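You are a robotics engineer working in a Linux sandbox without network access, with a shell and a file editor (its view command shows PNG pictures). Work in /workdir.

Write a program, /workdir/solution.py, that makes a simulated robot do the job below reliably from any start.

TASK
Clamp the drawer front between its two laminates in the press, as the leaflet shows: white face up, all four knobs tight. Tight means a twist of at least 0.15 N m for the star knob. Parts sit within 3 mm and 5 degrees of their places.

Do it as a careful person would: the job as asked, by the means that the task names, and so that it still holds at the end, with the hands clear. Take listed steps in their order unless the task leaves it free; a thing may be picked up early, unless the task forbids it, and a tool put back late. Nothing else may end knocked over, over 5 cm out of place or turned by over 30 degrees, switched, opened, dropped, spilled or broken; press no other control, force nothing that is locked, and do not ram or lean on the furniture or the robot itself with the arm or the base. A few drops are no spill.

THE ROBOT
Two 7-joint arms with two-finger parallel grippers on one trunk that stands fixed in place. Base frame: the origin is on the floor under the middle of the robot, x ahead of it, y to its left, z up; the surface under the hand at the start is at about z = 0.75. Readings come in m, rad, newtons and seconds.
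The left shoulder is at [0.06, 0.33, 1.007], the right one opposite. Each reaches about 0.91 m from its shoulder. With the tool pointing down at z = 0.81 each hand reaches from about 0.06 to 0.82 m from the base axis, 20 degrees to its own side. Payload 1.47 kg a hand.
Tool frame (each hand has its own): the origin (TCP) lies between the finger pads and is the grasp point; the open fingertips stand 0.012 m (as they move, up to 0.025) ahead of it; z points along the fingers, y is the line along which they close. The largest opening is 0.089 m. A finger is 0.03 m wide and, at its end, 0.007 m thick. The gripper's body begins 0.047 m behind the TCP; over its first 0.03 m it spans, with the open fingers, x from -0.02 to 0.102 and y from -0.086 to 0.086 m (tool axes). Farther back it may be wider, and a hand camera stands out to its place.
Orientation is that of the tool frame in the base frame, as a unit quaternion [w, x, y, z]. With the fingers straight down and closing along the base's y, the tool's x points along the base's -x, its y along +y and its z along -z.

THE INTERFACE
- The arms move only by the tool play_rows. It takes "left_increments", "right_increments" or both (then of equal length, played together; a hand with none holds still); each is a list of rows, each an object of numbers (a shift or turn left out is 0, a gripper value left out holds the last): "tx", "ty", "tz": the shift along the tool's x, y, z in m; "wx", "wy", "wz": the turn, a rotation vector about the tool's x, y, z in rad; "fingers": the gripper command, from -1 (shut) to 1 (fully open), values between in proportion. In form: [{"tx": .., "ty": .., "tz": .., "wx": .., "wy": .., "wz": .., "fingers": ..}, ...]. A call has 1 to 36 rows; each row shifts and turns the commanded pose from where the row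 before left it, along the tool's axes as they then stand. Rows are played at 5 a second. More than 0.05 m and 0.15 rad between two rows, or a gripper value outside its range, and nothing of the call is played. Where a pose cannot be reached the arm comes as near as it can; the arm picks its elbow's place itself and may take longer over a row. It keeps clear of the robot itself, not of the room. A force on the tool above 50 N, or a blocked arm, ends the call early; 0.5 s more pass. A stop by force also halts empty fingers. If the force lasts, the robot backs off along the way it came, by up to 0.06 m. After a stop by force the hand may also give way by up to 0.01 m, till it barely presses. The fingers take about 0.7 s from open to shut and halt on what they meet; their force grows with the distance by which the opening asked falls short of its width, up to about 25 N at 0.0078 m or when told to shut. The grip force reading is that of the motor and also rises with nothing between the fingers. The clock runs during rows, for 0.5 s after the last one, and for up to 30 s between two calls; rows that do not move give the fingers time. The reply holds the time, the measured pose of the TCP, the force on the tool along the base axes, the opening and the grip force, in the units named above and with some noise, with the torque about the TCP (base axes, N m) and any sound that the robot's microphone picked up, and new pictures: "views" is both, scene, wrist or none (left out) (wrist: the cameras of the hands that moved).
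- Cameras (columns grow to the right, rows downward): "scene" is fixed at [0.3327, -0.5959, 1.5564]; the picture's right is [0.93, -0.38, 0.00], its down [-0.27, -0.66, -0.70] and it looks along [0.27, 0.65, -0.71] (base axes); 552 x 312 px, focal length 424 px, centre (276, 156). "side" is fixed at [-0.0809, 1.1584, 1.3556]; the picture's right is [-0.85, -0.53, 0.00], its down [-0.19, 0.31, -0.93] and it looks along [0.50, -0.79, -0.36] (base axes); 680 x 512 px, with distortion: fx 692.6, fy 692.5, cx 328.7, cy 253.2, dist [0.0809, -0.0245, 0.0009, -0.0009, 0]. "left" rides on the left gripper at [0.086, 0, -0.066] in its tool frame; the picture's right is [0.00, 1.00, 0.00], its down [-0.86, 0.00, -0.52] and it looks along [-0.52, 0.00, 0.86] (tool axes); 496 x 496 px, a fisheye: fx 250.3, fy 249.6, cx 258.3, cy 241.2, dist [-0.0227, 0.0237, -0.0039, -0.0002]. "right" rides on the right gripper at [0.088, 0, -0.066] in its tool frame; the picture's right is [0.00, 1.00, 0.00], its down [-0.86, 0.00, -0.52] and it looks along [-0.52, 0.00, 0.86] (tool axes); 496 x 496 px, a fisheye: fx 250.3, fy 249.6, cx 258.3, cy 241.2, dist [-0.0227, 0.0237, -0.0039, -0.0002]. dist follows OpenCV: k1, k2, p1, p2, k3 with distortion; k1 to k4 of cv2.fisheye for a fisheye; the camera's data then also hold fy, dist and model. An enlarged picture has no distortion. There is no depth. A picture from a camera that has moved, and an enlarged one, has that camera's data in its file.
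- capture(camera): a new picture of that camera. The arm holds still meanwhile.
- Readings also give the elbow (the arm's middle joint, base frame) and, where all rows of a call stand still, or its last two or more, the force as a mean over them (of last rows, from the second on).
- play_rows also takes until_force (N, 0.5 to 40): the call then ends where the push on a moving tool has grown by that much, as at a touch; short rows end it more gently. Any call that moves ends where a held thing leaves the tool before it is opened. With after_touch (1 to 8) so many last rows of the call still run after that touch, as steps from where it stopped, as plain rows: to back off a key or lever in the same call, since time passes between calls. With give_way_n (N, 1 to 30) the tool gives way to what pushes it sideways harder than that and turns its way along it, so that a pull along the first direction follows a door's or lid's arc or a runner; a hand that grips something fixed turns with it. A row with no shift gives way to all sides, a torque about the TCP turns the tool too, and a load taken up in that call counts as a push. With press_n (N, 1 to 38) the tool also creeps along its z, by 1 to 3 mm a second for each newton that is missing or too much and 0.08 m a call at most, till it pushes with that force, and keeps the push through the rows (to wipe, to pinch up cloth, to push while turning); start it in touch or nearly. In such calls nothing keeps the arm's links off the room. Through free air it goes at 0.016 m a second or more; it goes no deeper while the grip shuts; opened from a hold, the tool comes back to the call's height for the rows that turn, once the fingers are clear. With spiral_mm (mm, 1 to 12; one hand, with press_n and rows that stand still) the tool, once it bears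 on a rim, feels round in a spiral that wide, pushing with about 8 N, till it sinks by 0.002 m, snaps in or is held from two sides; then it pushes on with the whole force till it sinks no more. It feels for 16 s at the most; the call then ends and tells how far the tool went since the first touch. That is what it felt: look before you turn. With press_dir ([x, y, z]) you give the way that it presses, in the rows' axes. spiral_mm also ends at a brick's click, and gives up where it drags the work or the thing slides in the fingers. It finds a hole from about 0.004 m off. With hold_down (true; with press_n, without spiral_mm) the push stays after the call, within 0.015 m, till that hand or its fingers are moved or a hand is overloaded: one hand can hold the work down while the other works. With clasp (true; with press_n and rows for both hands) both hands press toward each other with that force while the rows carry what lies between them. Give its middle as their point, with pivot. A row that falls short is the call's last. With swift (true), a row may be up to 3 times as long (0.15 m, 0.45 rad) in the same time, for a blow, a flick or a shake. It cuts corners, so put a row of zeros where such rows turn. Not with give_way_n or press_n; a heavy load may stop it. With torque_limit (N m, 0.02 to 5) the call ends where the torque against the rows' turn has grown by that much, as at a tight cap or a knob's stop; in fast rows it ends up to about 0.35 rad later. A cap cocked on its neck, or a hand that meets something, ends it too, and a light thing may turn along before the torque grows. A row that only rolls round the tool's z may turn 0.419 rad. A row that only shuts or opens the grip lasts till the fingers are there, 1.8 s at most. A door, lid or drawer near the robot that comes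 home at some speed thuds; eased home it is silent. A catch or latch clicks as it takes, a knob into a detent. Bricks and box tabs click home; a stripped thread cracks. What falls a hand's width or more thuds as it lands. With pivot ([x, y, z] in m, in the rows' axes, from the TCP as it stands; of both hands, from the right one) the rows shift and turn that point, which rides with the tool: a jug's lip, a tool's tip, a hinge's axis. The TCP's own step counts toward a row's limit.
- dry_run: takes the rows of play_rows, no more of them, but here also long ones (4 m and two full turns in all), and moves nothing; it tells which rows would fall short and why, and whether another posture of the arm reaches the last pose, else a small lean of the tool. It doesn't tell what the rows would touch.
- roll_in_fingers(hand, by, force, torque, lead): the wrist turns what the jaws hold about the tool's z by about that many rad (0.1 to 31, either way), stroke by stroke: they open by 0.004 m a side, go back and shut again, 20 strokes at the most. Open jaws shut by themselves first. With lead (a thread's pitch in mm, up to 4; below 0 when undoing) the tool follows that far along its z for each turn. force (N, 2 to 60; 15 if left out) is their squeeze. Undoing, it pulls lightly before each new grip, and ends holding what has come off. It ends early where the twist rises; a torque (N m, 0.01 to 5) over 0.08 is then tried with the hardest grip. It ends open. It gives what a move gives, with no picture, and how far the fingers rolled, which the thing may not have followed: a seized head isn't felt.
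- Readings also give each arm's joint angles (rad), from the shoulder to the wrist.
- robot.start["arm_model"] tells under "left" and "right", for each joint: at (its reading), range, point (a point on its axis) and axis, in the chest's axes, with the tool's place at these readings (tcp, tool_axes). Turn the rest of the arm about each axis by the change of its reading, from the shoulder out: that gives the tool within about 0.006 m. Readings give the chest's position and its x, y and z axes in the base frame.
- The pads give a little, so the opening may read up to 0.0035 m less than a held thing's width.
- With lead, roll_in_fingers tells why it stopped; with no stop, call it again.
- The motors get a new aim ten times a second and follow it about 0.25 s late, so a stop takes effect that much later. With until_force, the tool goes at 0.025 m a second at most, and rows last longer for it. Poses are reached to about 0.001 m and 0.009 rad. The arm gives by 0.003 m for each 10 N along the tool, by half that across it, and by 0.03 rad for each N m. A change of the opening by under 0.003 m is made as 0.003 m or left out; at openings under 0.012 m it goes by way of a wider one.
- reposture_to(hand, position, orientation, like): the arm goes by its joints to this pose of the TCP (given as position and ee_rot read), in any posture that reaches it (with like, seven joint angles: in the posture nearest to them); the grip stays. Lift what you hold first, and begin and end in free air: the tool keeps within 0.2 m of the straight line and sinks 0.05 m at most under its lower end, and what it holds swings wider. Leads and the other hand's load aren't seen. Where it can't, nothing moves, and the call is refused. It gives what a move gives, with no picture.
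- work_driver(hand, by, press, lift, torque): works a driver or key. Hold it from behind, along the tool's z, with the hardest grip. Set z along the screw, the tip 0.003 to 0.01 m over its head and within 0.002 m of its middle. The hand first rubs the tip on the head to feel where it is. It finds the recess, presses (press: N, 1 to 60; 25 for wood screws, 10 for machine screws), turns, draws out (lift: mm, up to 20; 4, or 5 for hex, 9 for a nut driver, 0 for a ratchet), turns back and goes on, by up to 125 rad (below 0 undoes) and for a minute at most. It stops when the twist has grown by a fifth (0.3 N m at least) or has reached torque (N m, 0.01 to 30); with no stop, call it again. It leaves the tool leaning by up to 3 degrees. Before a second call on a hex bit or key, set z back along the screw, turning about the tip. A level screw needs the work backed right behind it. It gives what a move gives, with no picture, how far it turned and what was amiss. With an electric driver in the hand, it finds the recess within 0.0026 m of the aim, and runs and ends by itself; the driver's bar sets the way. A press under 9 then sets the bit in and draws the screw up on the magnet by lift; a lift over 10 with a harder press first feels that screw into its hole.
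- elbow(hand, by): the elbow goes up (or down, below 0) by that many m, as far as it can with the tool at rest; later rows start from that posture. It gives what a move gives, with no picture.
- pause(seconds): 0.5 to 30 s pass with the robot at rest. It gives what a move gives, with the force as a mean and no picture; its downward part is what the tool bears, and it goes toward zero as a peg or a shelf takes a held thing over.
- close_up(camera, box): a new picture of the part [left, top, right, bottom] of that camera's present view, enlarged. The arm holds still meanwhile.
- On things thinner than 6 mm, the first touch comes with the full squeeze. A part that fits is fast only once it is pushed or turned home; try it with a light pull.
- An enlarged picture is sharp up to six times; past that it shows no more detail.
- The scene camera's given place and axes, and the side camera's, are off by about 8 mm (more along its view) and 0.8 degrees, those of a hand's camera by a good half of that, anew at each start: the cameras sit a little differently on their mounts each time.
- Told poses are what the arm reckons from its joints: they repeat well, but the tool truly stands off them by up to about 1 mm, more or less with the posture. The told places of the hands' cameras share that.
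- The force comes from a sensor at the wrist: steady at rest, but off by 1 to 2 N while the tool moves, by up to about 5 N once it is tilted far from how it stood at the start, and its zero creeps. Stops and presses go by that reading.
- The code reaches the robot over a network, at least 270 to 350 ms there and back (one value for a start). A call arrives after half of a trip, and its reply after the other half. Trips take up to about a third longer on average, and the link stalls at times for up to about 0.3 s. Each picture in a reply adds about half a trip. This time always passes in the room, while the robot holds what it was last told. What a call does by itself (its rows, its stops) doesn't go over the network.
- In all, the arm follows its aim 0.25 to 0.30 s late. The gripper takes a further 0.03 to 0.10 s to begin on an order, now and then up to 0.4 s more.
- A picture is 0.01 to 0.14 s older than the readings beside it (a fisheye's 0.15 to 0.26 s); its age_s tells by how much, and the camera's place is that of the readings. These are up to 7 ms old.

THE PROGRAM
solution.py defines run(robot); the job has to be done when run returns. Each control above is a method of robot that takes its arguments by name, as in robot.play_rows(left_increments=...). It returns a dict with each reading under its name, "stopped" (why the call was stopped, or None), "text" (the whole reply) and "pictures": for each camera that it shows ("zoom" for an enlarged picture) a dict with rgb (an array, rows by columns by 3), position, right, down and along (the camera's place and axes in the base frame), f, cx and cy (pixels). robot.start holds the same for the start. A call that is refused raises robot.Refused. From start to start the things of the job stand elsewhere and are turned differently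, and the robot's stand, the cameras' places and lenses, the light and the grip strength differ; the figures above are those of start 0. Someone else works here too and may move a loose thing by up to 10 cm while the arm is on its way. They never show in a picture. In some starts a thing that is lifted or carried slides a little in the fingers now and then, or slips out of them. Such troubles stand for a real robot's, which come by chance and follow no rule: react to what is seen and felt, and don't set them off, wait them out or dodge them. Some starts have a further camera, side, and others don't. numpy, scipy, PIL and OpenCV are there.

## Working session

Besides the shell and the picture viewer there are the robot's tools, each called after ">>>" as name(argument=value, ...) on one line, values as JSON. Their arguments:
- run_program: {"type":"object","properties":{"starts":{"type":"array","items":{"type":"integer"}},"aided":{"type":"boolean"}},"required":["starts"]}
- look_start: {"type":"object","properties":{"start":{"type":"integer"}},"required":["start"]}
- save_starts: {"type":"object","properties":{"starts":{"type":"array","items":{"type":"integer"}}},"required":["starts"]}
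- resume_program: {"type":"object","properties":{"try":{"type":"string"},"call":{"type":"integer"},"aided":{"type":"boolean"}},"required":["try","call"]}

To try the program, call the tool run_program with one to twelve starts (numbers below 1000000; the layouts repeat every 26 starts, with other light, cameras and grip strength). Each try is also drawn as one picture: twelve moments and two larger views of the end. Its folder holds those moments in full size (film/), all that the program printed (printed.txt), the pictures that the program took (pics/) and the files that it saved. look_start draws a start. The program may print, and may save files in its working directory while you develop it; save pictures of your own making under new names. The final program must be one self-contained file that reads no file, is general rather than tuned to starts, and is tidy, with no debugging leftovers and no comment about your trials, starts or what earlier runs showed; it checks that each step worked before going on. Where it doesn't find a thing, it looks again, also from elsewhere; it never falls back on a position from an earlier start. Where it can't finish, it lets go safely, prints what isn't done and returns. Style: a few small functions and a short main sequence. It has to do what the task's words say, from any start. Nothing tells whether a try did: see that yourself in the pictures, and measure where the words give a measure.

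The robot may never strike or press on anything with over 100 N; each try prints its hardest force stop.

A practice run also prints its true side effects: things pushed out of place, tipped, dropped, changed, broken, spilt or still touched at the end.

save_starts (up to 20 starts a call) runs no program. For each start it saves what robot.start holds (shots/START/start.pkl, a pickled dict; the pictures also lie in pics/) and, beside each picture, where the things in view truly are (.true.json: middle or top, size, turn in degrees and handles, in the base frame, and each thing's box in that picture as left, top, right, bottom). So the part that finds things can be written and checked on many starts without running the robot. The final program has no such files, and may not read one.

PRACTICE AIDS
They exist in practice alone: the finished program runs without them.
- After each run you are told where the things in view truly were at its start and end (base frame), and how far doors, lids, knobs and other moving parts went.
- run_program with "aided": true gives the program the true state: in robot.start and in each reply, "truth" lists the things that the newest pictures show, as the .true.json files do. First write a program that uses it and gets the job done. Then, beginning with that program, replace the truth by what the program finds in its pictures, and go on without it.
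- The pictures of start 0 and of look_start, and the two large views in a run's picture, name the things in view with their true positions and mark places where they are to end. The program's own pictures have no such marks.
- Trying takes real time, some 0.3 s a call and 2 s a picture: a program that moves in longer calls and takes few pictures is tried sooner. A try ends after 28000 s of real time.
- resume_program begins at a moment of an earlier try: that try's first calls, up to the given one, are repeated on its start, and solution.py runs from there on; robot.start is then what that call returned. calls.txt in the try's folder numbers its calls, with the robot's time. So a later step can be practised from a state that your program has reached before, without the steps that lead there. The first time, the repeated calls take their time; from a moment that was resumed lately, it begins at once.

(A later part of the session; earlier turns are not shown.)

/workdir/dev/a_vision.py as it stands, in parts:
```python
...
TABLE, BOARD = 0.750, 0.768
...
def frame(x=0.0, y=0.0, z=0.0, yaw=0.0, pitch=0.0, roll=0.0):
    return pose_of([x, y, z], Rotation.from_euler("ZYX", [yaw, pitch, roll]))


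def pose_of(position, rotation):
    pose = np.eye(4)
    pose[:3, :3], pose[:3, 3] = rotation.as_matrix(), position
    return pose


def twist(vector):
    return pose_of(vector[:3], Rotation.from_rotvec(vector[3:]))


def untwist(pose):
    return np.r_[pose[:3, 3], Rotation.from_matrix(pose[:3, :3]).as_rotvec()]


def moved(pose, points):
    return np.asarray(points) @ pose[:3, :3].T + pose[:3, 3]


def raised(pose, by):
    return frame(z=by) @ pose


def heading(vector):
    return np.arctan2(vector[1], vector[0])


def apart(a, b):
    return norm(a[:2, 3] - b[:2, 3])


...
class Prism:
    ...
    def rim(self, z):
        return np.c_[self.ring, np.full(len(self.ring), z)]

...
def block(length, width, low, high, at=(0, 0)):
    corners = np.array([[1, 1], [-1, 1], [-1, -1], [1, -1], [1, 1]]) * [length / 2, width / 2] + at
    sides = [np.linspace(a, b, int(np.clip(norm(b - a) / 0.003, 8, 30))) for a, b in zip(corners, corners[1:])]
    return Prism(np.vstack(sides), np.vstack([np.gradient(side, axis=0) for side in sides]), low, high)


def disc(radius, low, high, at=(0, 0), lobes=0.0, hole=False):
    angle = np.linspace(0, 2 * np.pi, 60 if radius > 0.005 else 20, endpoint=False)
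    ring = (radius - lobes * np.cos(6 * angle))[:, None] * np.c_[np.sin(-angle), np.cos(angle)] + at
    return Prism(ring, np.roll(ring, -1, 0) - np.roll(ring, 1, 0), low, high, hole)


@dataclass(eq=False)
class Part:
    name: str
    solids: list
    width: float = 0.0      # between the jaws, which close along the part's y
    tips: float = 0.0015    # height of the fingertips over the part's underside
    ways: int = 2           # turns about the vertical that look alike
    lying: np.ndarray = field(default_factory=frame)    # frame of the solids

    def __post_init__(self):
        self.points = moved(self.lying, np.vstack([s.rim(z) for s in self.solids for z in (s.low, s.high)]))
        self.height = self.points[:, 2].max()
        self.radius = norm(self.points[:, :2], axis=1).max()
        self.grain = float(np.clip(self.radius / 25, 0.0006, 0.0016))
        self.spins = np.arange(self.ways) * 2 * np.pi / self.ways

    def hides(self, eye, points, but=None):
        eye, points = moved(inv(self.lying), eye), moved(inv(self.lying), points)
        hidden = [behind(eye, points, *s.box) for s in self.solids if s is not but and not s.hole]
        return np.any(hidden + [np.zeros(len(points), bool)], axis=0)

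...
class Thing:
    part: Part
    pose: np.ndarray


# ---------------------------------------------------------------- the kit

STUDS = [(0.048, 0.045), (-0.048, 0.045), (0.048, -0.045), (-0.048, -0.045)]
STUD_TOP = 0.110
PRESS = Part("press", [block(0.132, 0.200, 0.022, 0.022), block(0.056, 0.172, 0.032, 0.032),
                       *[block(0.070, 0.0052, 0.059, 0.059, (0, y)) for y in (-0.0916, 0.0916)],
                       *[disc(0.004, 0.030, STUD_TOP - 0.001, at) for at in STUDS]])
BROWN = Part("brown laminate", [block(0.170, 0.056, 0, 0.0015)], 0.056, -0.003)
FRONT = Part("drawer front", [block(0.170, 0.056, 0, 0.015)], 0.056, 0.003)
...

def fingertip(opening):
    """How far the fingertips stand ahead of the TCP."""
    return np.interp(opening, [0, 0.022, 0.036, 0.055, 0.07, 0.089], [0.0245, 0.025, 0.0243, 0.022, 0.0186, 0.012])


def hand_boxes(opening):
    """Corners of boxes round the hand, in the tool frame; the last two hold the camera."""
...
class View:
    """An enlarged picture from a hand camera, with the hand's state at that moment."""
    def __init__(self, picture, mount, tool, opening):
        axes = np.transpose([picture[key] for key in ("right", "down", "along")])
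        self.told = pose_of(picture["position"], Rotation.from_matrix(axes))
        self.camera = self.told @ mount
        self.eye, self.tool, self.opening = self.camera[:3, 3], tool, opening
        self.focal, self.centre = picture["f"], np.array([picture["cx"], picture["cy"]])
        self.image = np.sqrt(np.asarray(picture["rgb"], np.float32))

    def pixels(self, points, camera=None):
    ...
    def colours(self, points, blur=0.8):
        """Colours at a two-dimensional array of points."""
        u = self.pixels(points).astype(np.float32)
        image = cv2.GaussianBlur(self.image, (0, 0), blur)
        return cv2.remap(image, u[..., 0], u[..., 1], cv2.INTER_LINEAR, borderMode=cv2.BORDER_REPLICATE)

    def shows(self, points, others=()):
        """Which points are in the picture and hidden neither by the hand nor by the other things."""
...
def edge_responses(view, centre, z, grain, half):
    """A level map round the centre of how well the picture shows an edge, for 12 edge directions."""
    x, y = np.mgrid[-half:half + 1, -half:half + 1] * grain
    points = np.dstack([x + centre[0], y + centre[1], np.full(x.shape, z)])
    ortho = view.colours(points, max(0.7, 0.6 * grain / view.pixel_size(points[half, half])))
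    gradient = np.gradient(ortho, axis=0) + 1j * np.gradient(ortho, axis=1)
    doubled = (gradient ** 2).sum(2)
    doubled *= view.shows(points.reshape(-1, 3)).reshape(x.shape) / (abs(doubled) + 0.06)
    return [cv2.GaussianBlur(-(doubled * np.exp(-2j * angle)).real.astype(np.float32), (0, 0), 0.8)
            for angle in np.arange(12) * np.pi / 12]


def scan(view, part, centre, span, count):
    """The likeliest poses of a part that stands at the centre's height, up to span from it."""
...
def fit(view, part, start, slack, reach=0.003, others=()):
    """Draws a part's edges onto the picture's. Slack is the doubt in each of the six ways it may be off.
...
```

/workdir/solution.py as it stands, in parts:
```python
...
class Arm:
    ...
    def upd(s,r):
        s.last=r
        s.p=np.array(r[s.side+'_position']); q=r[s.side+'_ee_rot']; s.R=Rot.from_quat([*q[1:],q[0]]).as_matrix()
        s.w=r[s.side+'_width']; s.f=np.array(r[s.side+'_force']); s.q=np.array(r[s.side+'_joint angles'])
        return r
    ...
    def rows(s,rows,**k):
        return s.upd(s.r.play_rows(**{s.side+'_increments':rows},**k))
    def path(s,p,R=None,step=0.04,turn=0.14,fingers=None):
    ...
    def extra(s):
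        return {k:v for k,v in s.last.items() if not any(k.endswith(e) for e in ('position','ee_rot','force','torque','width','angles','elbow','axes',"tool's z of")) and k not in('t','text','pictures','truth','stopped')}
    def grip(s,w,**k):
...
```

```bash
cd /workdir; python3 - <<'E'
s=open('dev/a_vision.py').read()
a=s.index('@dataclass(eq=False)\nclass Part'); b=s.index('    def hides(')
s=s[:a]+'''@dataclass(eq=False)
class Part:
    name: str
    solids: list
    width: float = 0.0      # between the jaws, which close along the part's y
    tips: float = 0.0015    # height of the fingertips over the part's underside
    ways: int = 2           # turns about the vertical that look alike
    spins: tuple = (0, 180)  # turns about the vertical, in degrees, at which it can be taken
    tint: tuple = (-9, 9)   # range of log(red / green) of its top
    lying: np.ndarray = field(default_factory=frame)    # frame of the solids

    def __post_init__(self):
        self.points = moved(self.lying, np.vstack([s.rim(z) for s in self.solids
                                                   for z in np.linspace(s.low, s.high, 3)]))
        self.height = self.points[:, 2].max()
        self.radius = norm(self.points[:, :2], axis=1).max()
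        self.grain = float(np.clip(self.radius / 25, 0.0006, 0.0016))

'''+s[b:]
s=s.replace('''    part: Part
    pose: np.ndarray
''','''    part: Part
    pose: np.ndarray

    def points(self):
        return moved(self.pose, self.part.points)

    def covers(self, other):
        """Whether the other's middle lies within this thing's outline."""
        return (abs((inv(self.pose) @ other.pose)[:2, 3]) < self.part.points[:, :2].max(0) + 0.004).all()
''')
a=s.index('BROWN = Part'); b=s.index('def fingertip')
s=s[:a]+'''ANY_WAY = tuple(range(0, 360, 15))
BROWN = Part("brown laminate", [block(0.170, 0.056, 0, 0.0015)], 0.056, -0.003, tint=(0.16, 0.55))
FRONT = Part("drawer front", [block(0.170, 0.056, 0, 0.015)], 0.056, 0.003, tint=(-0.05, 0.3))
WHITE = Part("white laminate", [block(0.170, 0.056, 0, 0.0015)], 0.056, -0.003, tint=(-0.2, 0.16))
BLOCK = Part("red block", [block(0.170, 0.056, 0, 0.018)], 0.056, 0.004, tint=(0.4, 2.0))
BAR = Part("bar", [block(0.126, 0.022, 0, 0.018),
                   *[disc(0.0047, 0, 0.018, (x, 0), hole=True) for x in (-0.048, 0.048)]], 0.022, 0.004)
SPACER = Part("spacer", [disc(0.011, 0, 0.010), disc(0.0047, 0, 0.010, hole=True)], 0.022, 0.0015, 60, ANY_WAY)
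ON_EDGE = Part("spacer on edge", SPACER.solids, 0.022, spins=(0, 8, -8, 180, 188, 172),
               lying=frame(-0.005, 0, 0.011, pitch=np.pi / 2))
KNOB = Part("knob", [disc(0.0168, 0.010, 0.022, lobes=0.0022), disc(0.010, 0, 0.010),
                     disc(0.0046, 0, 0.022, hole=True)], 0.038, 0.008, 6, ANY_WAY)

# Where each part goes, in the press's frame, in the leaflet's order.
STEPS = [(BROWN, frame(z=0.032, yaw=np.pi / 2)), (FRONT, frame(z=0.0335, yaw=np.pi / 2)),
         (WHITE, frame(z=0.0485, yaw=np.pi / 2)), (BLOCK, frame(z=0.050, yaw=np.pi / 2)),
         *[(BAR, frame(y=y, z=0.068)) for y in (0.045, -0.045)],
         *[(SPACER, frame(*at, 0.086)) for at in STUDS], *[(KNOB, frame(*at, 0.102)) for at in STUDS]]

# The heights that each part may lie on.
RISERS = BOARD + 0.010
LEVELS = {BROWN: [RISERS], FRONT: [RISERS], WHITE: [RISERS], BLOCK: [RISERS], BAR: [BOARD, TABLE],
          SPACER: [BOARD, TABLE], ON_EDGE: [BOARD, TABLE], KNOB: [BOARD, TABLE]}

# Points on the leaflet behind the press and on the rim of the board under both, in the press's frame.
LEAFLET = [[0.177 + 0.5 * up, y, 0.866 * up] for up in np.linspace(0, 0.3, 21) for y in np.linspace(-0.21, 0.21, 29)]
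BOARD_RIM = [[x, y, 0] for x, y in [*product([-0.12], np.linspace(-0.37, 0.37, 150)),
                                    *product(np.linspace(-0.12, 0.37, 100), [-0.37, 0.37])]]


'''+s[b:]
s=s.replace('''        self.image = np.sqrt(np.asarray(picture["rgb"], np.float32))
''','''        self.image, self.blurred = np.sqrt(np.asarray(picture["rgb"], np.float32)), {}
''')
s=s.replace('''        u = self.pixels(points).astype(np.float32)
        image = cv2.GaussianBlur(self.image, (0, 0), blur)
        return cv2.remap(image, u[..., 0], u[..., 1], cv2.INTER_LINEAR, borderMode=cv2.BORDER_REPLICATE)
''','''        u, blur = self.pixels(points).astype(np.float32), round(blur, 1)
        if blur not in self.blurred:
            self.blurred[blur] = cv2.GaussianBlur(self.image, (0, 0), blur)
        return cv2.remap(self.blurred[blur], u[..., 0], u[..., 1], cv2.INTER_LINEAR, borderMode=cv2.BORDER_REPLICATE)
''')
s=s.replace('''    doubled *= view.shows(points.reshape(-1, 3)).reshape(x.shape) / (abs(doubled) + 0.06)
''','''    coarse = points[::4, ::4]
    shown = view.shows(coarse.reshape(-1, 3)).reshape(coarse.shape[:2])
    doubled *= cv2.resize(shown.astype(np.float32), x.shape) / (abs(doubled) + 0.06)
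''')
s+='''

def tint_fits(view, thing):
    """Whether the thing's top has the colour of its part."""
    top = moved(thing.pose, thing.part.points * [0.7, 0.7, 0] + [0, 0, thing.part.height])
    top = top[view.shows(top)]
    if not len(top):
        return False
    red, green, _ = np.median(view.colours(top[None], 2.0)[0], axis=0) + 0.1
    return thing.part.tint[0] < 2 * np.log(red / green) < thing.part.tint[1]


def detect(view, part, centre, span, count=3, others=()):
    """Things of one part that lie flat at the centre's height, as (share confirmed, thing), the best first."""
    found = []
    for start in scan(view, part, centre, span, count):
        pose, share = fit(view, part, start, [0.005, 0.005, 0.0004, 0.002, 0.002, 0.2], 2.5 * part.grain, others)
        pose[2, 3] = centre[2]
        thing = Thing(part, pose)
        if share > 0.55 and view.shows(thing.points()).mean() > 0.65 and tint_fits(view, thing):
            found.append((share, thing))
    return sorted(found, key=lambda pair: -pair[0])


def spot_press(view, centre, span):
    """The press as a camera sees it whose seat on the hand is not yet known, or None."""
    fits = [fit(view, PRESS, start, [0.01, 0.01, 0.01, 0.01, 0.01, 0.05], 0.005)
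            for z in (-0.006, 0.0, 0.006) for start in scan(view, PRESS, np.r_[centre[:2], BOARD + z], span, 1)]
    pose, share = max(fits + [(None, 0.0)], key=lambda pair: pair[1])
    if share < 0.5:
        return None
    return pose if pose[0, 0] > 0 else pose @ frame(yaw=np.pi)


def calibrate(sightings):
    """The camera's true seat and the press's pose, from (view, press as seen) at several turns of the hand."""
    points = PRESS.points[::7]

    def misses(x):
        press = moved(frame(x[6], x[7], BOARD, x[8]), points)
        rows = [(view.pixels(press, view.told @ twist(x[:6])) - view.pixels(moved(seen, points))).ravel()
                for view, seen in sightings]
        return np.concatenate(rows + [x[:6] / [0.003, 0.003, 0.003, 0.005, 0.005, 0.005]])

    first = sightings[0][1]
    x = least_squares(misses, np.r_[np.zeros(6), first[:2, 3], heading(first[:, 0])], x_scale=1e-3, loss="soft_l1").x
    return twist(x[:6]), frame(x[6], x[7], BOARD, x[8]), np.mean(abs(misses(x)))
'''
open('dev/a_vision.py','w').write(s)
E
cat > dev/b_arm.py <<'E'


# ---------------------------------------------------------------- arms

CRUISE = 0.945      # height of the TCP at which a held part clears the loaded press
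STILL = {"tx": 0.0}


class Setback(Exception):
    """A step went wrong and may be tried again."""


class Unfinished(Exception):
    """The job can't go on."""


def tool_at(x, y, z, yaw, lean=0.0):
    """Fingers down, the camera on the side that yaw points to, the fingers leaning that way."""
    return frame(x, y, z, yaw, -lean, np.pi)


class Arm:
    def __init__(self, robot, side):
        self.robot, self.side, self.sign = robot, side, 1 if side == "left" else -1
        self.shoulder = robot.start["chest position"] + np.array([0.06, 0.33 * self.sign, 0])
        self.lens = robot.start["pictures"][side]
        self.note(robot.start)
        self.seat = inv(self.tool) @ View(self.lens, np.eye(4), self.tool, self.opening).told
        self.mount, self.parked = np.eye(4), False

    def note(self, reply):
        """Keeps a reply's readings, and tells whether its call ran to the end."""
        w, x, y, z = reply[self.side + "_ee_rot"]
        self.tool = pose_of(reply[self.side + "_position"], Rotation.from_quat([x, y, z, w]))
        self.opening, self.reply = reply[self.side + "_width"], reply
        return not reply["stopped"]

    def swing(self, tool):
        """The wrist's turn: 0 with the camera away from the shoulder, its ends near half a turn."""
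        return (heading(tool[:, 0]) - heading(tool[:3, 3] - self.shoulder) + np.pi) % (2 * np.pi) - np.pi

    def spare(self, tool):
        """How much farther the arm could stretch at this pose."""
        along = tool[:3, 2]
        flange = tool[:3, 3] - 0.2465 * along - self.shoulder
        out = flange - (flange @ along) * along
        return 0.640 - norm(flange - 0.076 * out / norm(out))

    def play(self, rows, **options):
        self.parked = False
        return all(self.note(self.robot.play_rows(**{self.side + "_increments": rows[i:i + 36]}, **options))
                   for i in range(0, len(rows), 36))

    def rows_through(self, goals, step):
        """Rows along straight lines through the goals, with the wrist turning the way that it can."""
        def numbers(tool):
            _, pitch, roll = Rotation.from_matrix(tool[:3, :3] * [1, -1, -1]).as_euler("ZYX")
            return np.r_[tool[:3, 3], heading(tool[:3, 3] - self.shoulder) + self.swing(tool), pitch, roll + np.pi]

        stops, poses = [numbers(tool) for tool in (self.tool, *goals)], [self.tool]
        for a, b in zip(stops, stops[1:]):
            count = int(max(norm((b - a)[:3]) / step, abs(b - a)[3:].sum() / 0.14)) + 1
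            poses += [frame(*x) for x in np.linspace(a, b, count + 1)[1:]]
        return [dict(zip(("tx", "ty", "tz", "wx", "wy", "wz"), untwist(inv(a) @ b).tolist()))
                for a, b in zip(poses, poses[1:])]

    def move(self, *goals):
        if not self.play(self.rows_through(goals, 0.035) + [STILL] * 2):
            raise Setback(f"the {self.side} arm was stopped: {self.reply['stopped']}")
        if norm((goals[-1] - self.tool)[:3, 3]) > 0.012:
            raise Setback(f"the {self.side} arm fell short")

    def travel(self, goal):
        """Up to cruising height, across, and down to the goal."""
        ends = [raised(tool, max(0.0, CRUISE - tool[2, 3])) for tool in (self.tool, goal)]
        self.move(*ends, goal)

    def settle(self, goal):
        """Goes to a nearby goal as exactly as the joints allow."""
        for _ in range(3):
            self.move(goal)
            if apart(self.tool, goal) < 4e-4:
                return

    def lower(self, goal, force=5):
        """Goes gently toward the goal until it touches something. Returns how far above the goal it is."""
        self.play(self.rows_through([goal], 0.003), until_force=force)
        return self.tool[2, 3] - goal[2, 3]

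    def jaws(self, opening):
        self.play([{"fingers": float(np.clip(opening / 0.0445 - 1, -1, 1))}])

    def park(self):
        if not self.parked:
            self.travel(tool_at(0.38, 0.50 * self.sign, 1.04, 0.3 * self.sign))
            self.parked = True

    def unfold(self):
        """Takes the parking pose with the elbow up, the posture that reaches best."""
        tool = tool_at(0.38, 0.50 * self.sign, 1.04, 0.3 * self.sign)
        x, y, z, w = Rotation.from_matrix(tool[:3, :3]).as_quat().tolist()
        self.note(self.robot.reposture_to(hand=self.side, position=tool[:3, 3].tolist(), orientation=[w, x, y, z],
                                          like=[0.0, -0.3, 0.0, 2.2, 0.0, 1.2, 0.0]))
        self.parked = True

    def overlook(self, point, height, swing=0.0):
        """Brings the camera to that height over the point, or as near to there as the arm reaches."""
        out = heading(point - self.shoulder)
        for back in np.arange(0, 0.4, 0.02):
            eye = point[:2] - back * np.array([np.cos(out), np.sin(out)])
            lean = 0.25 * max(np.cos(swing), 0.2)
            tool = tool_at(*eye, BOARD + height, out + swing, lean) @ frame(*-self.seat[:3, 3])
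            if self.spare(tool) > 0.01:
                break
        self.travel(tool)
        self.jaws(0.089)

    def look(self, points, margin):
        """A view that just takes in the points, with a margin in metres round them."""
        local = moved(inv(self.tool @ self.seat @ self.mount), points)
        rays, pad = local[:, :2] / np.maximum(local[:, 2:], 0.02), margin / np.median(norm(local, axis=1))
        (left, top), (right, bottom) = (rays.min(0) - pad).clip(-1.6, 0.9), (rays.max(0) + pad).clip(-0.9, 1.6)
        x, y = (left + right) / 2, (top + bottom) / 2
        sides = np.array([[left, y], [x, top], [right, y], [x, bottom]])
        off = norm(sides, axis=1)[:, None] + 1e-9
        pixels = sides * np.arctan(off) / off * self.lens["f"] + [self.lens["cx"], self.lens["cy"]]
        box = pixels[range(4), [0, 1, 0, 1]].clip(0, self.lens["rgb"].shape[0])
        picture = self.robot.close_up(camera=self.side, box=box.round().tolist())["pictures"]["zoom"]
        return View(picture, self.mount, self.tool, self.opening)

    def look_round(self, point, span):
        return self.look(point + span * np.array([[1, 0, 0], [-1, 0, 0], [0, 1, 0], [0, -1, 0]]), 0.0)


# ---------------------------------------------------------------- grasps

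# The fingers' lean, and where along the fingertips' edge the part's middle lies.
STYLES = [(0.0, 0.0), (0.0, -0.007), (0.0, 0.007), (0.2, -0.008), (0.38, -0.009), (0.55, -0.009)]
EDGE_STYLES = [(0.0, -0.011), (0.0, 0.011)]
GAP = 0.013     # the jaws open this much wider than the part


def grasp_of(part, style, spin=0.0):
    """The tool's pose in the frame of the part that it holds."""
    lean, offset = style
    height = part.tips + (0.015 + offset) * np.sin(lean)
    return tool_at(0, 0, height, np.radians(spin), lean) @ frame(-offset, 0, -fingertip(part.width))


def room(tool, opening, obstacles):
    """The least distance between the hand and the obstacle points that stand higher than its fingertips."""
    lowest = moved(tool, [[x, 0, fingertip(opening)] for x in (-0.015, 0.015)])[:, 2].min()
    local = moved(inv(tool), obstacles[obstacles[:, 2] > lowest - 5e-4])[:, None]
    boxes = hand_boxes(opening)
    return norm(np.maximum(0, np.maximum(boxes[:, 0] - local, local - boxes[:, 1])), axis=2).min(initial=0.1)


def merit(arm, tool, opening, obstacles):
    """How well a pose suits the arm and its surroundings; below 0 it won't do."""
    spare = min(arm.spare(tool), arm.spare(raised(tool, CRUISE - tool[2, 3])))
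    swing, lean = abs(arm.swing(tool)), abs(np.arcsin(tool[2, 0]))
    if spare < 0 or swing > (2.92 if lean < 0.1 else 1.9):
        return -1.0
    clear = room(tool, opening, obstacles)
    if clear < 0.0012:
        return -1.0
    return 1 + 100 * min(clear, 0.012) + 15 * min(spare, 0.03) - 0.9 * lean - 0.03 * swing ** 2


def best_spin(arm, thing, grasp, obstacles):
    """The best of the turns about the vertical for a grasp of a thing, as (merit, grasp)."""
    near = obstacles[norm(obstacles - thing.pose[:3, 3], axis=1) < 0.24]
    grasps = [frame(yaw=np.radians(spin)) @ grasp for spin in thing.part.spins]
    return max(((merit(arm, thing.pose @ g, thing.part.width + GAP, near), g) for g in grasps), key=lambda p: p[0])
E
cat > dev/c_job.py <<'E'


# ---------------------------------------------------------------- the job

class Bench:
    """The arms, and what is known of the press and the parts."""

    def __init__(self, robot):
        self.arms = [Arm(robot, "left"), Arm(robot, "right")]
        self.press = None
        self.loose, self.fitted = [], []    # the fitted things' poses are in the press's frame

    def use(self, arm):
        for other in self.arms:
            if other is not arm:
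                other.park()
        return arm

    def nearest_arm(self, point):
        return self.use(min(self.arms, key=lambda arm: norm((point - arm.shoulder)[:2]) + 0.03 * arm.parked))

    def stack(self):
        return [Thing(thing.part, self.press @ thing.pose) for thing in self.fitted]

    def obstacles(self, but=None):
        things = [Thing(PRESS, self.press), *self.stack(), *self.loose]
        return np.vstack([moved(self.press, LEAFLET + BOARD_RIM)] + [t.points()[::2] for t in things if t is not but])


def find_press(bench):
    for x, y in product((0.60, 0.48, 0.72), (0.12, 0.30, -0.06, -0.24, 0.48, -0.42)):
        point = np.array([x, y, BOARD])
        arm = bench.nearest_arm(point)
        arm.overlook(point, 0.33)
        bench.press = spot_press(arm.look_round(point, 0.23), point, 0.14)
        if bench.press is not None:
            return
    raise Unfinished("the press wasn't found")


def calibrate_arm(bench, arm):
    """Finds how the hand's camera sits, by looking at the press with the hand turned several ways."""
    sightings = []
    for swing in (0.0, 1.0, 2.0, -1.0, -2.0, 0.5, -0.5, 1.5, -1.5):
        bench.use(arm).overlook(bench.press[:3, 3], 0.26, swing)
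        view = arm.look(moved(bench.press, PRESS.points), 0.02)
        seen = spot_press(view, bench.press[:3, 3], 0.04)
        if seen is not None:
            sightings.append((view, seen))
        if len(sightings) >= 5:
            break
    if len(sightings) < 3:
        raise Unfinished(f"the {arm.side} camera doesn't make out the press")
    arm.mount, bench.press, _ = calibrate(sightings)


def review(bench, point, swing=0.0):
    """Looks down on the area round a point and renews what is known to lie there."""
    arm = bench.nearest_arm(point)
    arm.overlook(point, 0.27, swing)
    view = arm.look_round(point, 0.155)
    wanted = {part for part, _ in STEPS[len(bench.fitted):]}
    found = [pair for part, levels in LEVELS.items() for z in levels
             if part in wanted or (part is ON_EDGE and SPACER in wanted)
             for pair in detect(view, part, np.r_[point[:2], z], 0.15, 6)]
    fresh = []
    for _, thing in sorted(found, key=lambda pair: -pair[0]):
        in_press = apart(thing.pose, bench.press) < 0.03
        if not in_press and not any(thing.covers(other) or other.covers(thing) for other in fresh):
            fresh.append(thing)
    bench.loose = fresh + [old for old in bench.loose if not any(old.covers(new) or new.covers(old) for new in fresh)]


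def survey(bench, swing=0.0):
    for k, y in enumerate((0.28, 0.09, -0.13, -0.33)):
        for x in (-0.09, 0.01, 0.13)[::(-1) ** k]:
            review(bench, moved(bench.press, [x, y, 0]), swing)
E
cat > dev/d_dbg.py <<'E'


# ---- DEBUG
import pickle as _pk, time as _time
np.set_printoptions(precision=4,suppress=True,linewidth=200)
_n=[0]
def ps(T): return '(%.4f %.4f %.4f y%.1f p%.1f r%.1f)'%(*T[:3,3],*Rotation.from_matrix(T[:3,:3]).as_euler('ZYX',degrees=True))
_look=Arm.look
def _look2(self,points,margin):
    v=_look(self,points,margin); _n[0]+=1; v.n=_n[0]
    import sys
    f=sys._getframe(1); f=f.f_back if f.f_code.co_name=='look_round' else f
    _pk.dump(dict(rgb=cv2.imencode('.png',(v.image**2).round().astype(np.uint8))[1],told=v.told,mount=self.mount,tool=v.tool,opening=v.opening,focal=v.focal,centre=v.centre,side=self.side,by=f.f_code.co_name,points=np.mean(points,0),t=self.reply['t']),open('v%03d.pkl'%v.n,'wb'))
    return v
Arm.look=_look2
_cal=calibrate
def calibrate(s):
    r=_cal(s); print('cal',len(s),untwist(r[0])*1000,ps(r[1]),'%.2f'%r[2]); return r
E
cat > dev/e2.py <<'E'
def run(robot):
    t0=_time.time()
    bench=Bench(robot)
    for arm in bench.arms: arm.unfold(); print(arm.reply[arm.side+'_joint angles'])
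    find_press(bench); print('press',ps(bench.press))
    for arm in bench.arms[::-1]: calibrate_arm(bench,arm)
    print('real %.0f'%(_time.time()-t0))
    survey(bench)
    for t in sorted(bench.loose,key=lambda t:t.part.name): print(t.part.name,ps(t.pose))
    print('real %.0f'%(_time.time()-t0),[a.reply['t'] for a in bench.arms])
E
cat dev/a_vision.py dev/b_arm.py dev/c_job.py dev/d_dbg.py dev/e2.py > solution.py; python3 -c "import solution"
```

```text
(no output)
```

>>> run_program(starts=[8,17])

```text
start 8: the program ran to its end; ended at 172 s after 74 calls; force stops 0; side effects: none; picture: runs/010_start8/film.png
truly, at the start (base frame, m): brown backing laminate middle [0.605, 0.275, 0.779], turned 0.0 degrees; plywood drawer front middle [0.605, 0.361, 0.785], turned 0.0 degrees; white face laminate middle [0.605, 0.447, 0.779], turned 0.0 degrees; red pressing block middle [0.605, -0.045, 0.787], turned 0.0 degrees; clamping bar middle [0.605, -0.117, 0.777], turned 0.0 degrees; clamping bar middle [0.605, -0.171, 0.777], turned 0.0 degrees; steel spacer middle [0.572, -0.276, 0.76], turned 178.0 degrees; steel spacer middle [0.715, -0.217, 0.773], turned 28.0 degrees; steel spacer middle [0.715, -0.156, 0.773], turned 123.0 degrees; steel spacer middle [0.654, -0.274, 0.76], turned -11.0 degrees; star knob middle [0.725, 0.22, 0.779], turned -90.0 degrees; star knob middle [0.725, 0.15, 0.779], turned -90.0 degrees; star knob middle [0.725, 0.08, 0.779], turned -90.0 degrees; star knob middle [0.725, 0.01, 0.779], turned -90.0 degrees; laminate press middle [0.595, 0.115, 0.823], turned -90.0 degrees; laminate chip middle [0.39, -0.165, 0.751], turned -30.0 degrees
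truly, at the end (base frame, m): brown backing laminate middle [0.605, 0.275, 0.779], turned 0.0 degrees; plywood drawer front middle [0.605, 0.361, 0.785], turned 0.0 degrees; white face laminate middle [0.605, 0.447, 0.779], turned 0.0 degrees; red pressing block middle [0.605, -0.045, 0.787], turned 0.0 degrees; clamping bar middle [0.605, -0.117, 0.777], turned 0.0 degrees; clamping bar middle [0.605, -0.171, 0.777], turned 0.0 degrees; steel spacer middle [0.572, -0.276, 0.76], turned 178.0 degrees; steel spacer middle [0.715, -0.217, 0.773], turned 28.0 degrees; steel spacer middle [0.715, -0.156, 0.773], turned 123.0 degrees; steel spacer middle [0.654, -0.274, 0.76], turned -11.0 degrees; star knob middle [0.725, 0.22, 0.779], turned -90.0 degrees; star knob middle [0.725, 0.15, 0.779], turned -90.0 degrees; star knob middle [0.725, 0.08, 0.779], turned -90.0 degrees; star knob middle [0.725, 0.01, 0.779], turned -90.0 degrees; laminate chip middle [0.39, -0.165, 0.751], turned -30.0 degrees; used sanding disc middle [0.535, 0.605, 0.851], turned -90.0 degrees
truly, parts that move: grinder pad turns from 0 (shut) to 360 (open) degrees: 0 at the start, 0 to 0 on the way, 0 at the end
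[-0.19, -0.412, -0.25, 2.22, -0.099, 1.323, -0.098]
[-0.208, -0.408, -0.236, 2.218, -0.093, 1.323, -0.101]
press (0.5974 0.1178 0.7650 y-0.1 p0.1 r-0.0)
cal 5 [ 3.4689  3.4962 -1.2035 -3.0519 -1.842   7.191 ] (0.5956 0.1147 0.7680 y-0.3 p0.0 r0.0) 0.30
cal 5 [ 1.5502  2.1413 -3.1427 -0.8218 -2.049   9.6352] (0.5954 0.1162 0.7680 y-0.7 p0.0 r0.0) 0.22
real 76
bar (0.6057 -0.1713 0.7680 y-0.3 p-0.0 r0.0)
bar (0.6059 -0.1172 0.7680 y-0.3 p-0.0 r0.0)
bar (0.6261 -0.0863 0.7680 y-0.1 p0.0 r-0.0)
brown laminate (0.6055 0.2753 0.7780 y-0.7 p-0.0 r0.0)
knob (0.7259 0.0115 0.7680 y29.3 p-0.0 r0.0)
knob (0.7251 0.2197 0.7680 y29.2 p0.0 r0.0)
knob (0.7240 0.1498 0.7680 y28.9 p0.0 r0.0)
knob (0.7230 0.0799 0.7680 y29.7 p0.0 r0.0)
red block (0.6388 -0.0426 0.7780 y-0.5 p-0.0 r-0.0)
spacer (0.7236 -0.2180 0.7500 y-0.1 p-0.0 r-0.0)
spacer (0.7164 -0.1564 0.7680 y-0.3 p0.0 r0.0)
spacer (0.5719 -0.2753 0.7680 y0.0 p0.0 r-0.0)
spacer on edge (0.5155 -0.0692 0.7680 y179.7 p0.0 r0.0)
spacer on edge (0.5834 -0.1897 0.7680 y90.0 p-0.0 r0.0)
spacer on edge (0.6099 -0.1874 0.7500 y88.7 p-0.0 r-0.0)
spacer on edge (0.6260 -0.1898 0.7680 y90.6 p-0.0 r0.0)
spacer on edge (0.5660 -0.1869 0.7500 y89.2 p-0.0 r-0.0)
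spacer on edge (0.5501 -0.1883 0.7680 y87.4 p-0.0 r-0.0)
spacer on edge (0.6520 -0.1872 0.7500 y88.0 p-0.0 r-0.0)
spacer on edge (0.8265 -0.0328 0.7500 y85.9 p0.0 r0.0)
spacer on edge (0.6233 0.0132 0.7500 y90.4 p-0.0 r0.0)
spacer on edge (0.6508 0.0120 0.7680 y86.4 p-0.0 r-0.0)
spacer on edge (0.6597 0.1023 0.7680 y155.0 p-0.0 r0.0)
spacer on edge (0.5371 0.0123 0.7680 y89.3 p0.0 r-0.0)
spacer on edge (0.5146 -0.0488 0.7680 y179.0 p0.0 r-0.0)
spacer on edge (0.5207 0.2055 0.7500 y178.9 p0.0 r-0.0)
spacer on edge (0.5837 0.2053 0.7680 y87.7 p-0.0 r0.0)
spacer on edge (0.5177 0.3564 0.7500 y-0.6 p-0.0 r0.0)
spacer on edge (0.6529 0.2219 0.7500 y88.3 p-0.0 r-0.0)
spacer on edge (0.5565 0.2074 0.7500 y91.1 p-0.0 r-0.0)
spacer on edge (0.5379 0.0601 0.7680 y154.9 p0.0 r0.0)
spacer on edge (0.6174 0.1497 0.7500 y117.5 p0.0 r-0.0)
spacer on edge (0.6339 0.0581 0.7680 y143.6 p0.0 r0.0)
spacer on edge (0.6319 0.1574 0.7680 y117.8 p0.0 r0.0)
white laminate (0.4440 -0.2101 0.7780 y89.6 p0.0 r0.0)
white laminate (0.5015 0.0866 0.7780 y89.3 p0.0 r0.0)
white laminate (0.6050 0.4491 0.7780 y-0.6 p-0.0 r0.0)
white laminate (0.6538 0.5354 0.7780 y2.4 p0.0 r0.0)
real 167 [154.5, 171.6]

start 17: the program ran to its end; ended at 174 s after 74 calls; force stops 0; side effects: none; picture: runs/010_start17/film.png
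truly, at the start (base frame, m): brown backing laminate middle [0.605, 0.175, 0.779], turned 0.0 degrees; plywood drawer front middle [0.605, 0.261, 0.785], turned 0.0 degrees; white face laminate middle [0.605, 0.347, 0.779], turned 0.0 degrees; red pressing block middle [0.605, -0.145, 0.787], turned 0.0 degrees; clamping bar middle [0.674, -0.208, 0.777], turned 6.0 degrees; clamping bar middle [0.605, -0.271, 0.777], turned 0.0 degrees; steel spacer middle [0.46, -0.278, 0.76], turned -73.0 degrees; steel spacer middle [0.623, -0.342, 0.773], turned -177.0 degrees; steel spacer middle [0.712, -0.254, 0.773], turned 80.0 degrees; steel spacer middle [0.768, -0.23, 0.773], turned 132.0 degrees; star knob middle [0.725, 0.12, 0.779], turned -90.0 degrees; star knob middle [0.725, 0.05, 0.779], turned -90.0 degrees; star knob middle [0.725, -0.02, 0.779], turned -90.0 degrees; star knob middle [0.725, -0.09, 0.779], turned -90.0 degrees; laminate chip middle [0.39, -0.265, 0.751], turned -30.0 degrees; laminate press middle [0.595, 0.015, 0.823], turned -90.0 degrees
truly, at the end (base frame, m): brown backing laminate middle [0.605, 0.175, 0.779], turned 0.0 degrees; plywood drawer front middle [0.605, 0.261, 0.785], turned 0.0 degrees; white face laminate middle [0.605, 0.347, 0.779], turned 0.0 degrees; red pressing block middle [0.605, -0.145, 0.787], turned 0.0 degrees; clamping bar middle [0.674, -0.208, 0.777], turned 6.0 degrees; clamping bar middle [0.605, -0.271, 0.777], turned 0.0 degrees; steel spacer middle [0.46, -0.278, 0.76], turned -73.0 degrees; steel spacer middle [0.623, -0.342, 0.773], turned -177.0 degrees; steel spacer middle [0.712, -0.254, 0.773], turned 80.0 degrees; steel spacer middle [0.768, -0.23, 0.773], turned 132.0 degrees; star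 knob middle [0.725, 0.12, 0.779], turned -90.0 degrees; star knob middle [0.725, 0.05, 0.779], turned -90.0 degrees; star knob middle [0.725, -0.02, 0.779], turned -90.0 degrees; star knob middle [0.725, -0.09, 0.779], turned -90.0 degrees; laminate chip middle [0.39, -0.265, 0.751], turned -30.0 degrees; used sanding disc middle [0.535, 0.505, 0.851], turned -90.0 degrees
truly, parts that move: grinder pad turns from 0 (shut) to 360 (open) degrees: 0 at the start, 0 to 0 on the way, 0 at the end
009 0.0127 0.7658 y-0.0 p-0.1 r-0.0)
cal 5 [-0.037  -1.1166  0.7336 -4.2289  2.714  -0.689 ] (0.5952 0.0155 0.7680 y-0.3 p0.0 r0.0) 0.10
cal 5 [-1.6323  3.657  -0.0663 -6.5911  2.5593  8.1501] (0.5952 0.0149 0.7680 y-0.4 p0.0 r0.0) 0.22
real 77
bar (0.6059 -0.2709 0.7680 y-0.3 p-0.0 r-0.0)
bar (0.6751 -0.2075 0.7680 y5.4 p-0.0 r0.0)
bar (0.6268 -0.1761 0.7680 y-0.4 p0.0 r0.0)
knob (0.7259 -0.0189 0.7680 y30.1 p0.0 r-0.0)
knob (0.7256 -0.0892 0.7680 y29.0 p-0.0 r0.0)
knob (0.7258 0.1195 0.7680 y29.6 p0.0 r0.0)
knob (0.7253 0.0493 0.7680 y29.5 p0.0 r0.0)
red block (0.6789 -0.1441 0.7780 y-0.1 p-0.0 r-0.0)
spacer (0.6235 -0.3424 0.7680 y-0.6 p0.0 r0.0)
spacer (0.7203 -0.2498 0.7500 y-0.2 p-0.0 r0.0)
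spacer (0.7720 -0.2234 0.7500 y-0.1 p-0.0 r0.0)
spacer (0.5525 0.4193 0.7500 y-0.1 p0.0 r-0.0)
spacer on edge (0.5156 -0.1642 0.7680 y179.4 p0.0 r0.0)
spacer on edge (0.5586 -0.2888 0.7680 y89.9 p-0.0 r-0.0)
spacer on edge (0.5816 -0.2870 0.7500 y90.3 p-0.0 r0.0)
spacer on edge (0.6039 -0.2871 0.7500 y88.9 p-0.0 r-0.0)
spacer on edge (0.6362 -0.2889 0.7680 y90.6 p-0.0 r-0.0)
spacer on edge (0.6566 -0.2867 0.7680 y82.0 p-0.0 r-0.0)
spacer on edge (0.8257 -0.1340 0.7500 y85.3 p0.0 r0.0)
spacer on edge (0.6493 -0.0937 0.7500 y89.3 p-0.0 r0.0)
spacer on edge (0.6697 -0.0743 0.7680 y173.9 p-0.0 r0.0)
spacer on edge (0.8246 -0.1763 0.7500 y77.9 p0.0 r0.0)
spacer on edge (0.5397 -0.0941 0.7680 y92.8 p-0.0 r0.0)
spacer on edge (0.5148 -0.1419 0.7680 y179.6 p0.0 r0.0)
spacer on edge (0.5263 -0.0094 0.7680 y-0.6 p-0.0 r0.0)
spacer on edge (0.5844 0.1038 0.7680 y89.4 p-0.0 r0.0)
spacer on edge (0.5173 0.2511 0.7500 y-0.8 p-0.0 r0.0)
spacer on edge (0.6491 0.1195 0.7680 y89.5 p-0.0 r-0.0)
spacer on edge (0.5210 0.1040 0.7500 y179.4 p0.0 r0.0)
spacer on edge (0.5577 0.1047 0.7500 y90.6 p-0.0 r-0.0)
spacer on edge (0.6047 0.1042 0.7680 y90.0 p-0.0 r0.0)
spacer on edge (0.5261 0.0423 0.7500 y133.6 p-0.0 r0.0)
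spacer on edge (0.5385 -0.0436 0.7680 y154.4 p-0.0 r-0.0)
spacer on edge (0.6219 0.0480 0.7500 y120.3 p0.0 r0.0)
spacer on edge (0.6335 -0.0423 0.7680 y152.5 p-0.0 r0.0)
spacer on edge (0.6661 0.1044 0.7500 y3.7 p-0.0 r-0.0)
spacer on edge (0.6081 0.3106 0.7680 y89.6 p-0.0 r-0.0)
white laminate (0.5122 -0.4230 0.7780 y-0.3 p0.0 r-0.0)
white laminate (0.6012 0.1748 0.7780 y-0.3 p-0.0 r-0.0)
white laminate (0.6620 0.2272 0.7780 y90.6 p-0.0 r0.0)
white laminate (0.6536 0.4342 0.7780 y3.1 p-0.0 r0.0)
white laminate (0.6056 0.3474 0.7780 y-0.2 p0.0 r0.0)
real 168 [135.7, 173.3]
```

```bash
cd /workdir; cat > dev/e2.py <<'E'
def detect(*a,**k): return []
def run(robot):
    t0=_time.time()
    bench=Bench(robot)
    for arm in bench.arms: arm.unfold()
    find_press(bench)
    for arm in bench.arms[::-1]: calibrate_arm(bench,arm)
    survey(bench)
    print('real %.0f'%(_time.time()-t0))
E
cat dev/a_vision.py dev/b_arm.py dev/c_job.py dev/d_dbg.py dev/e2.py > solution.py
```

```text
(no output)
```

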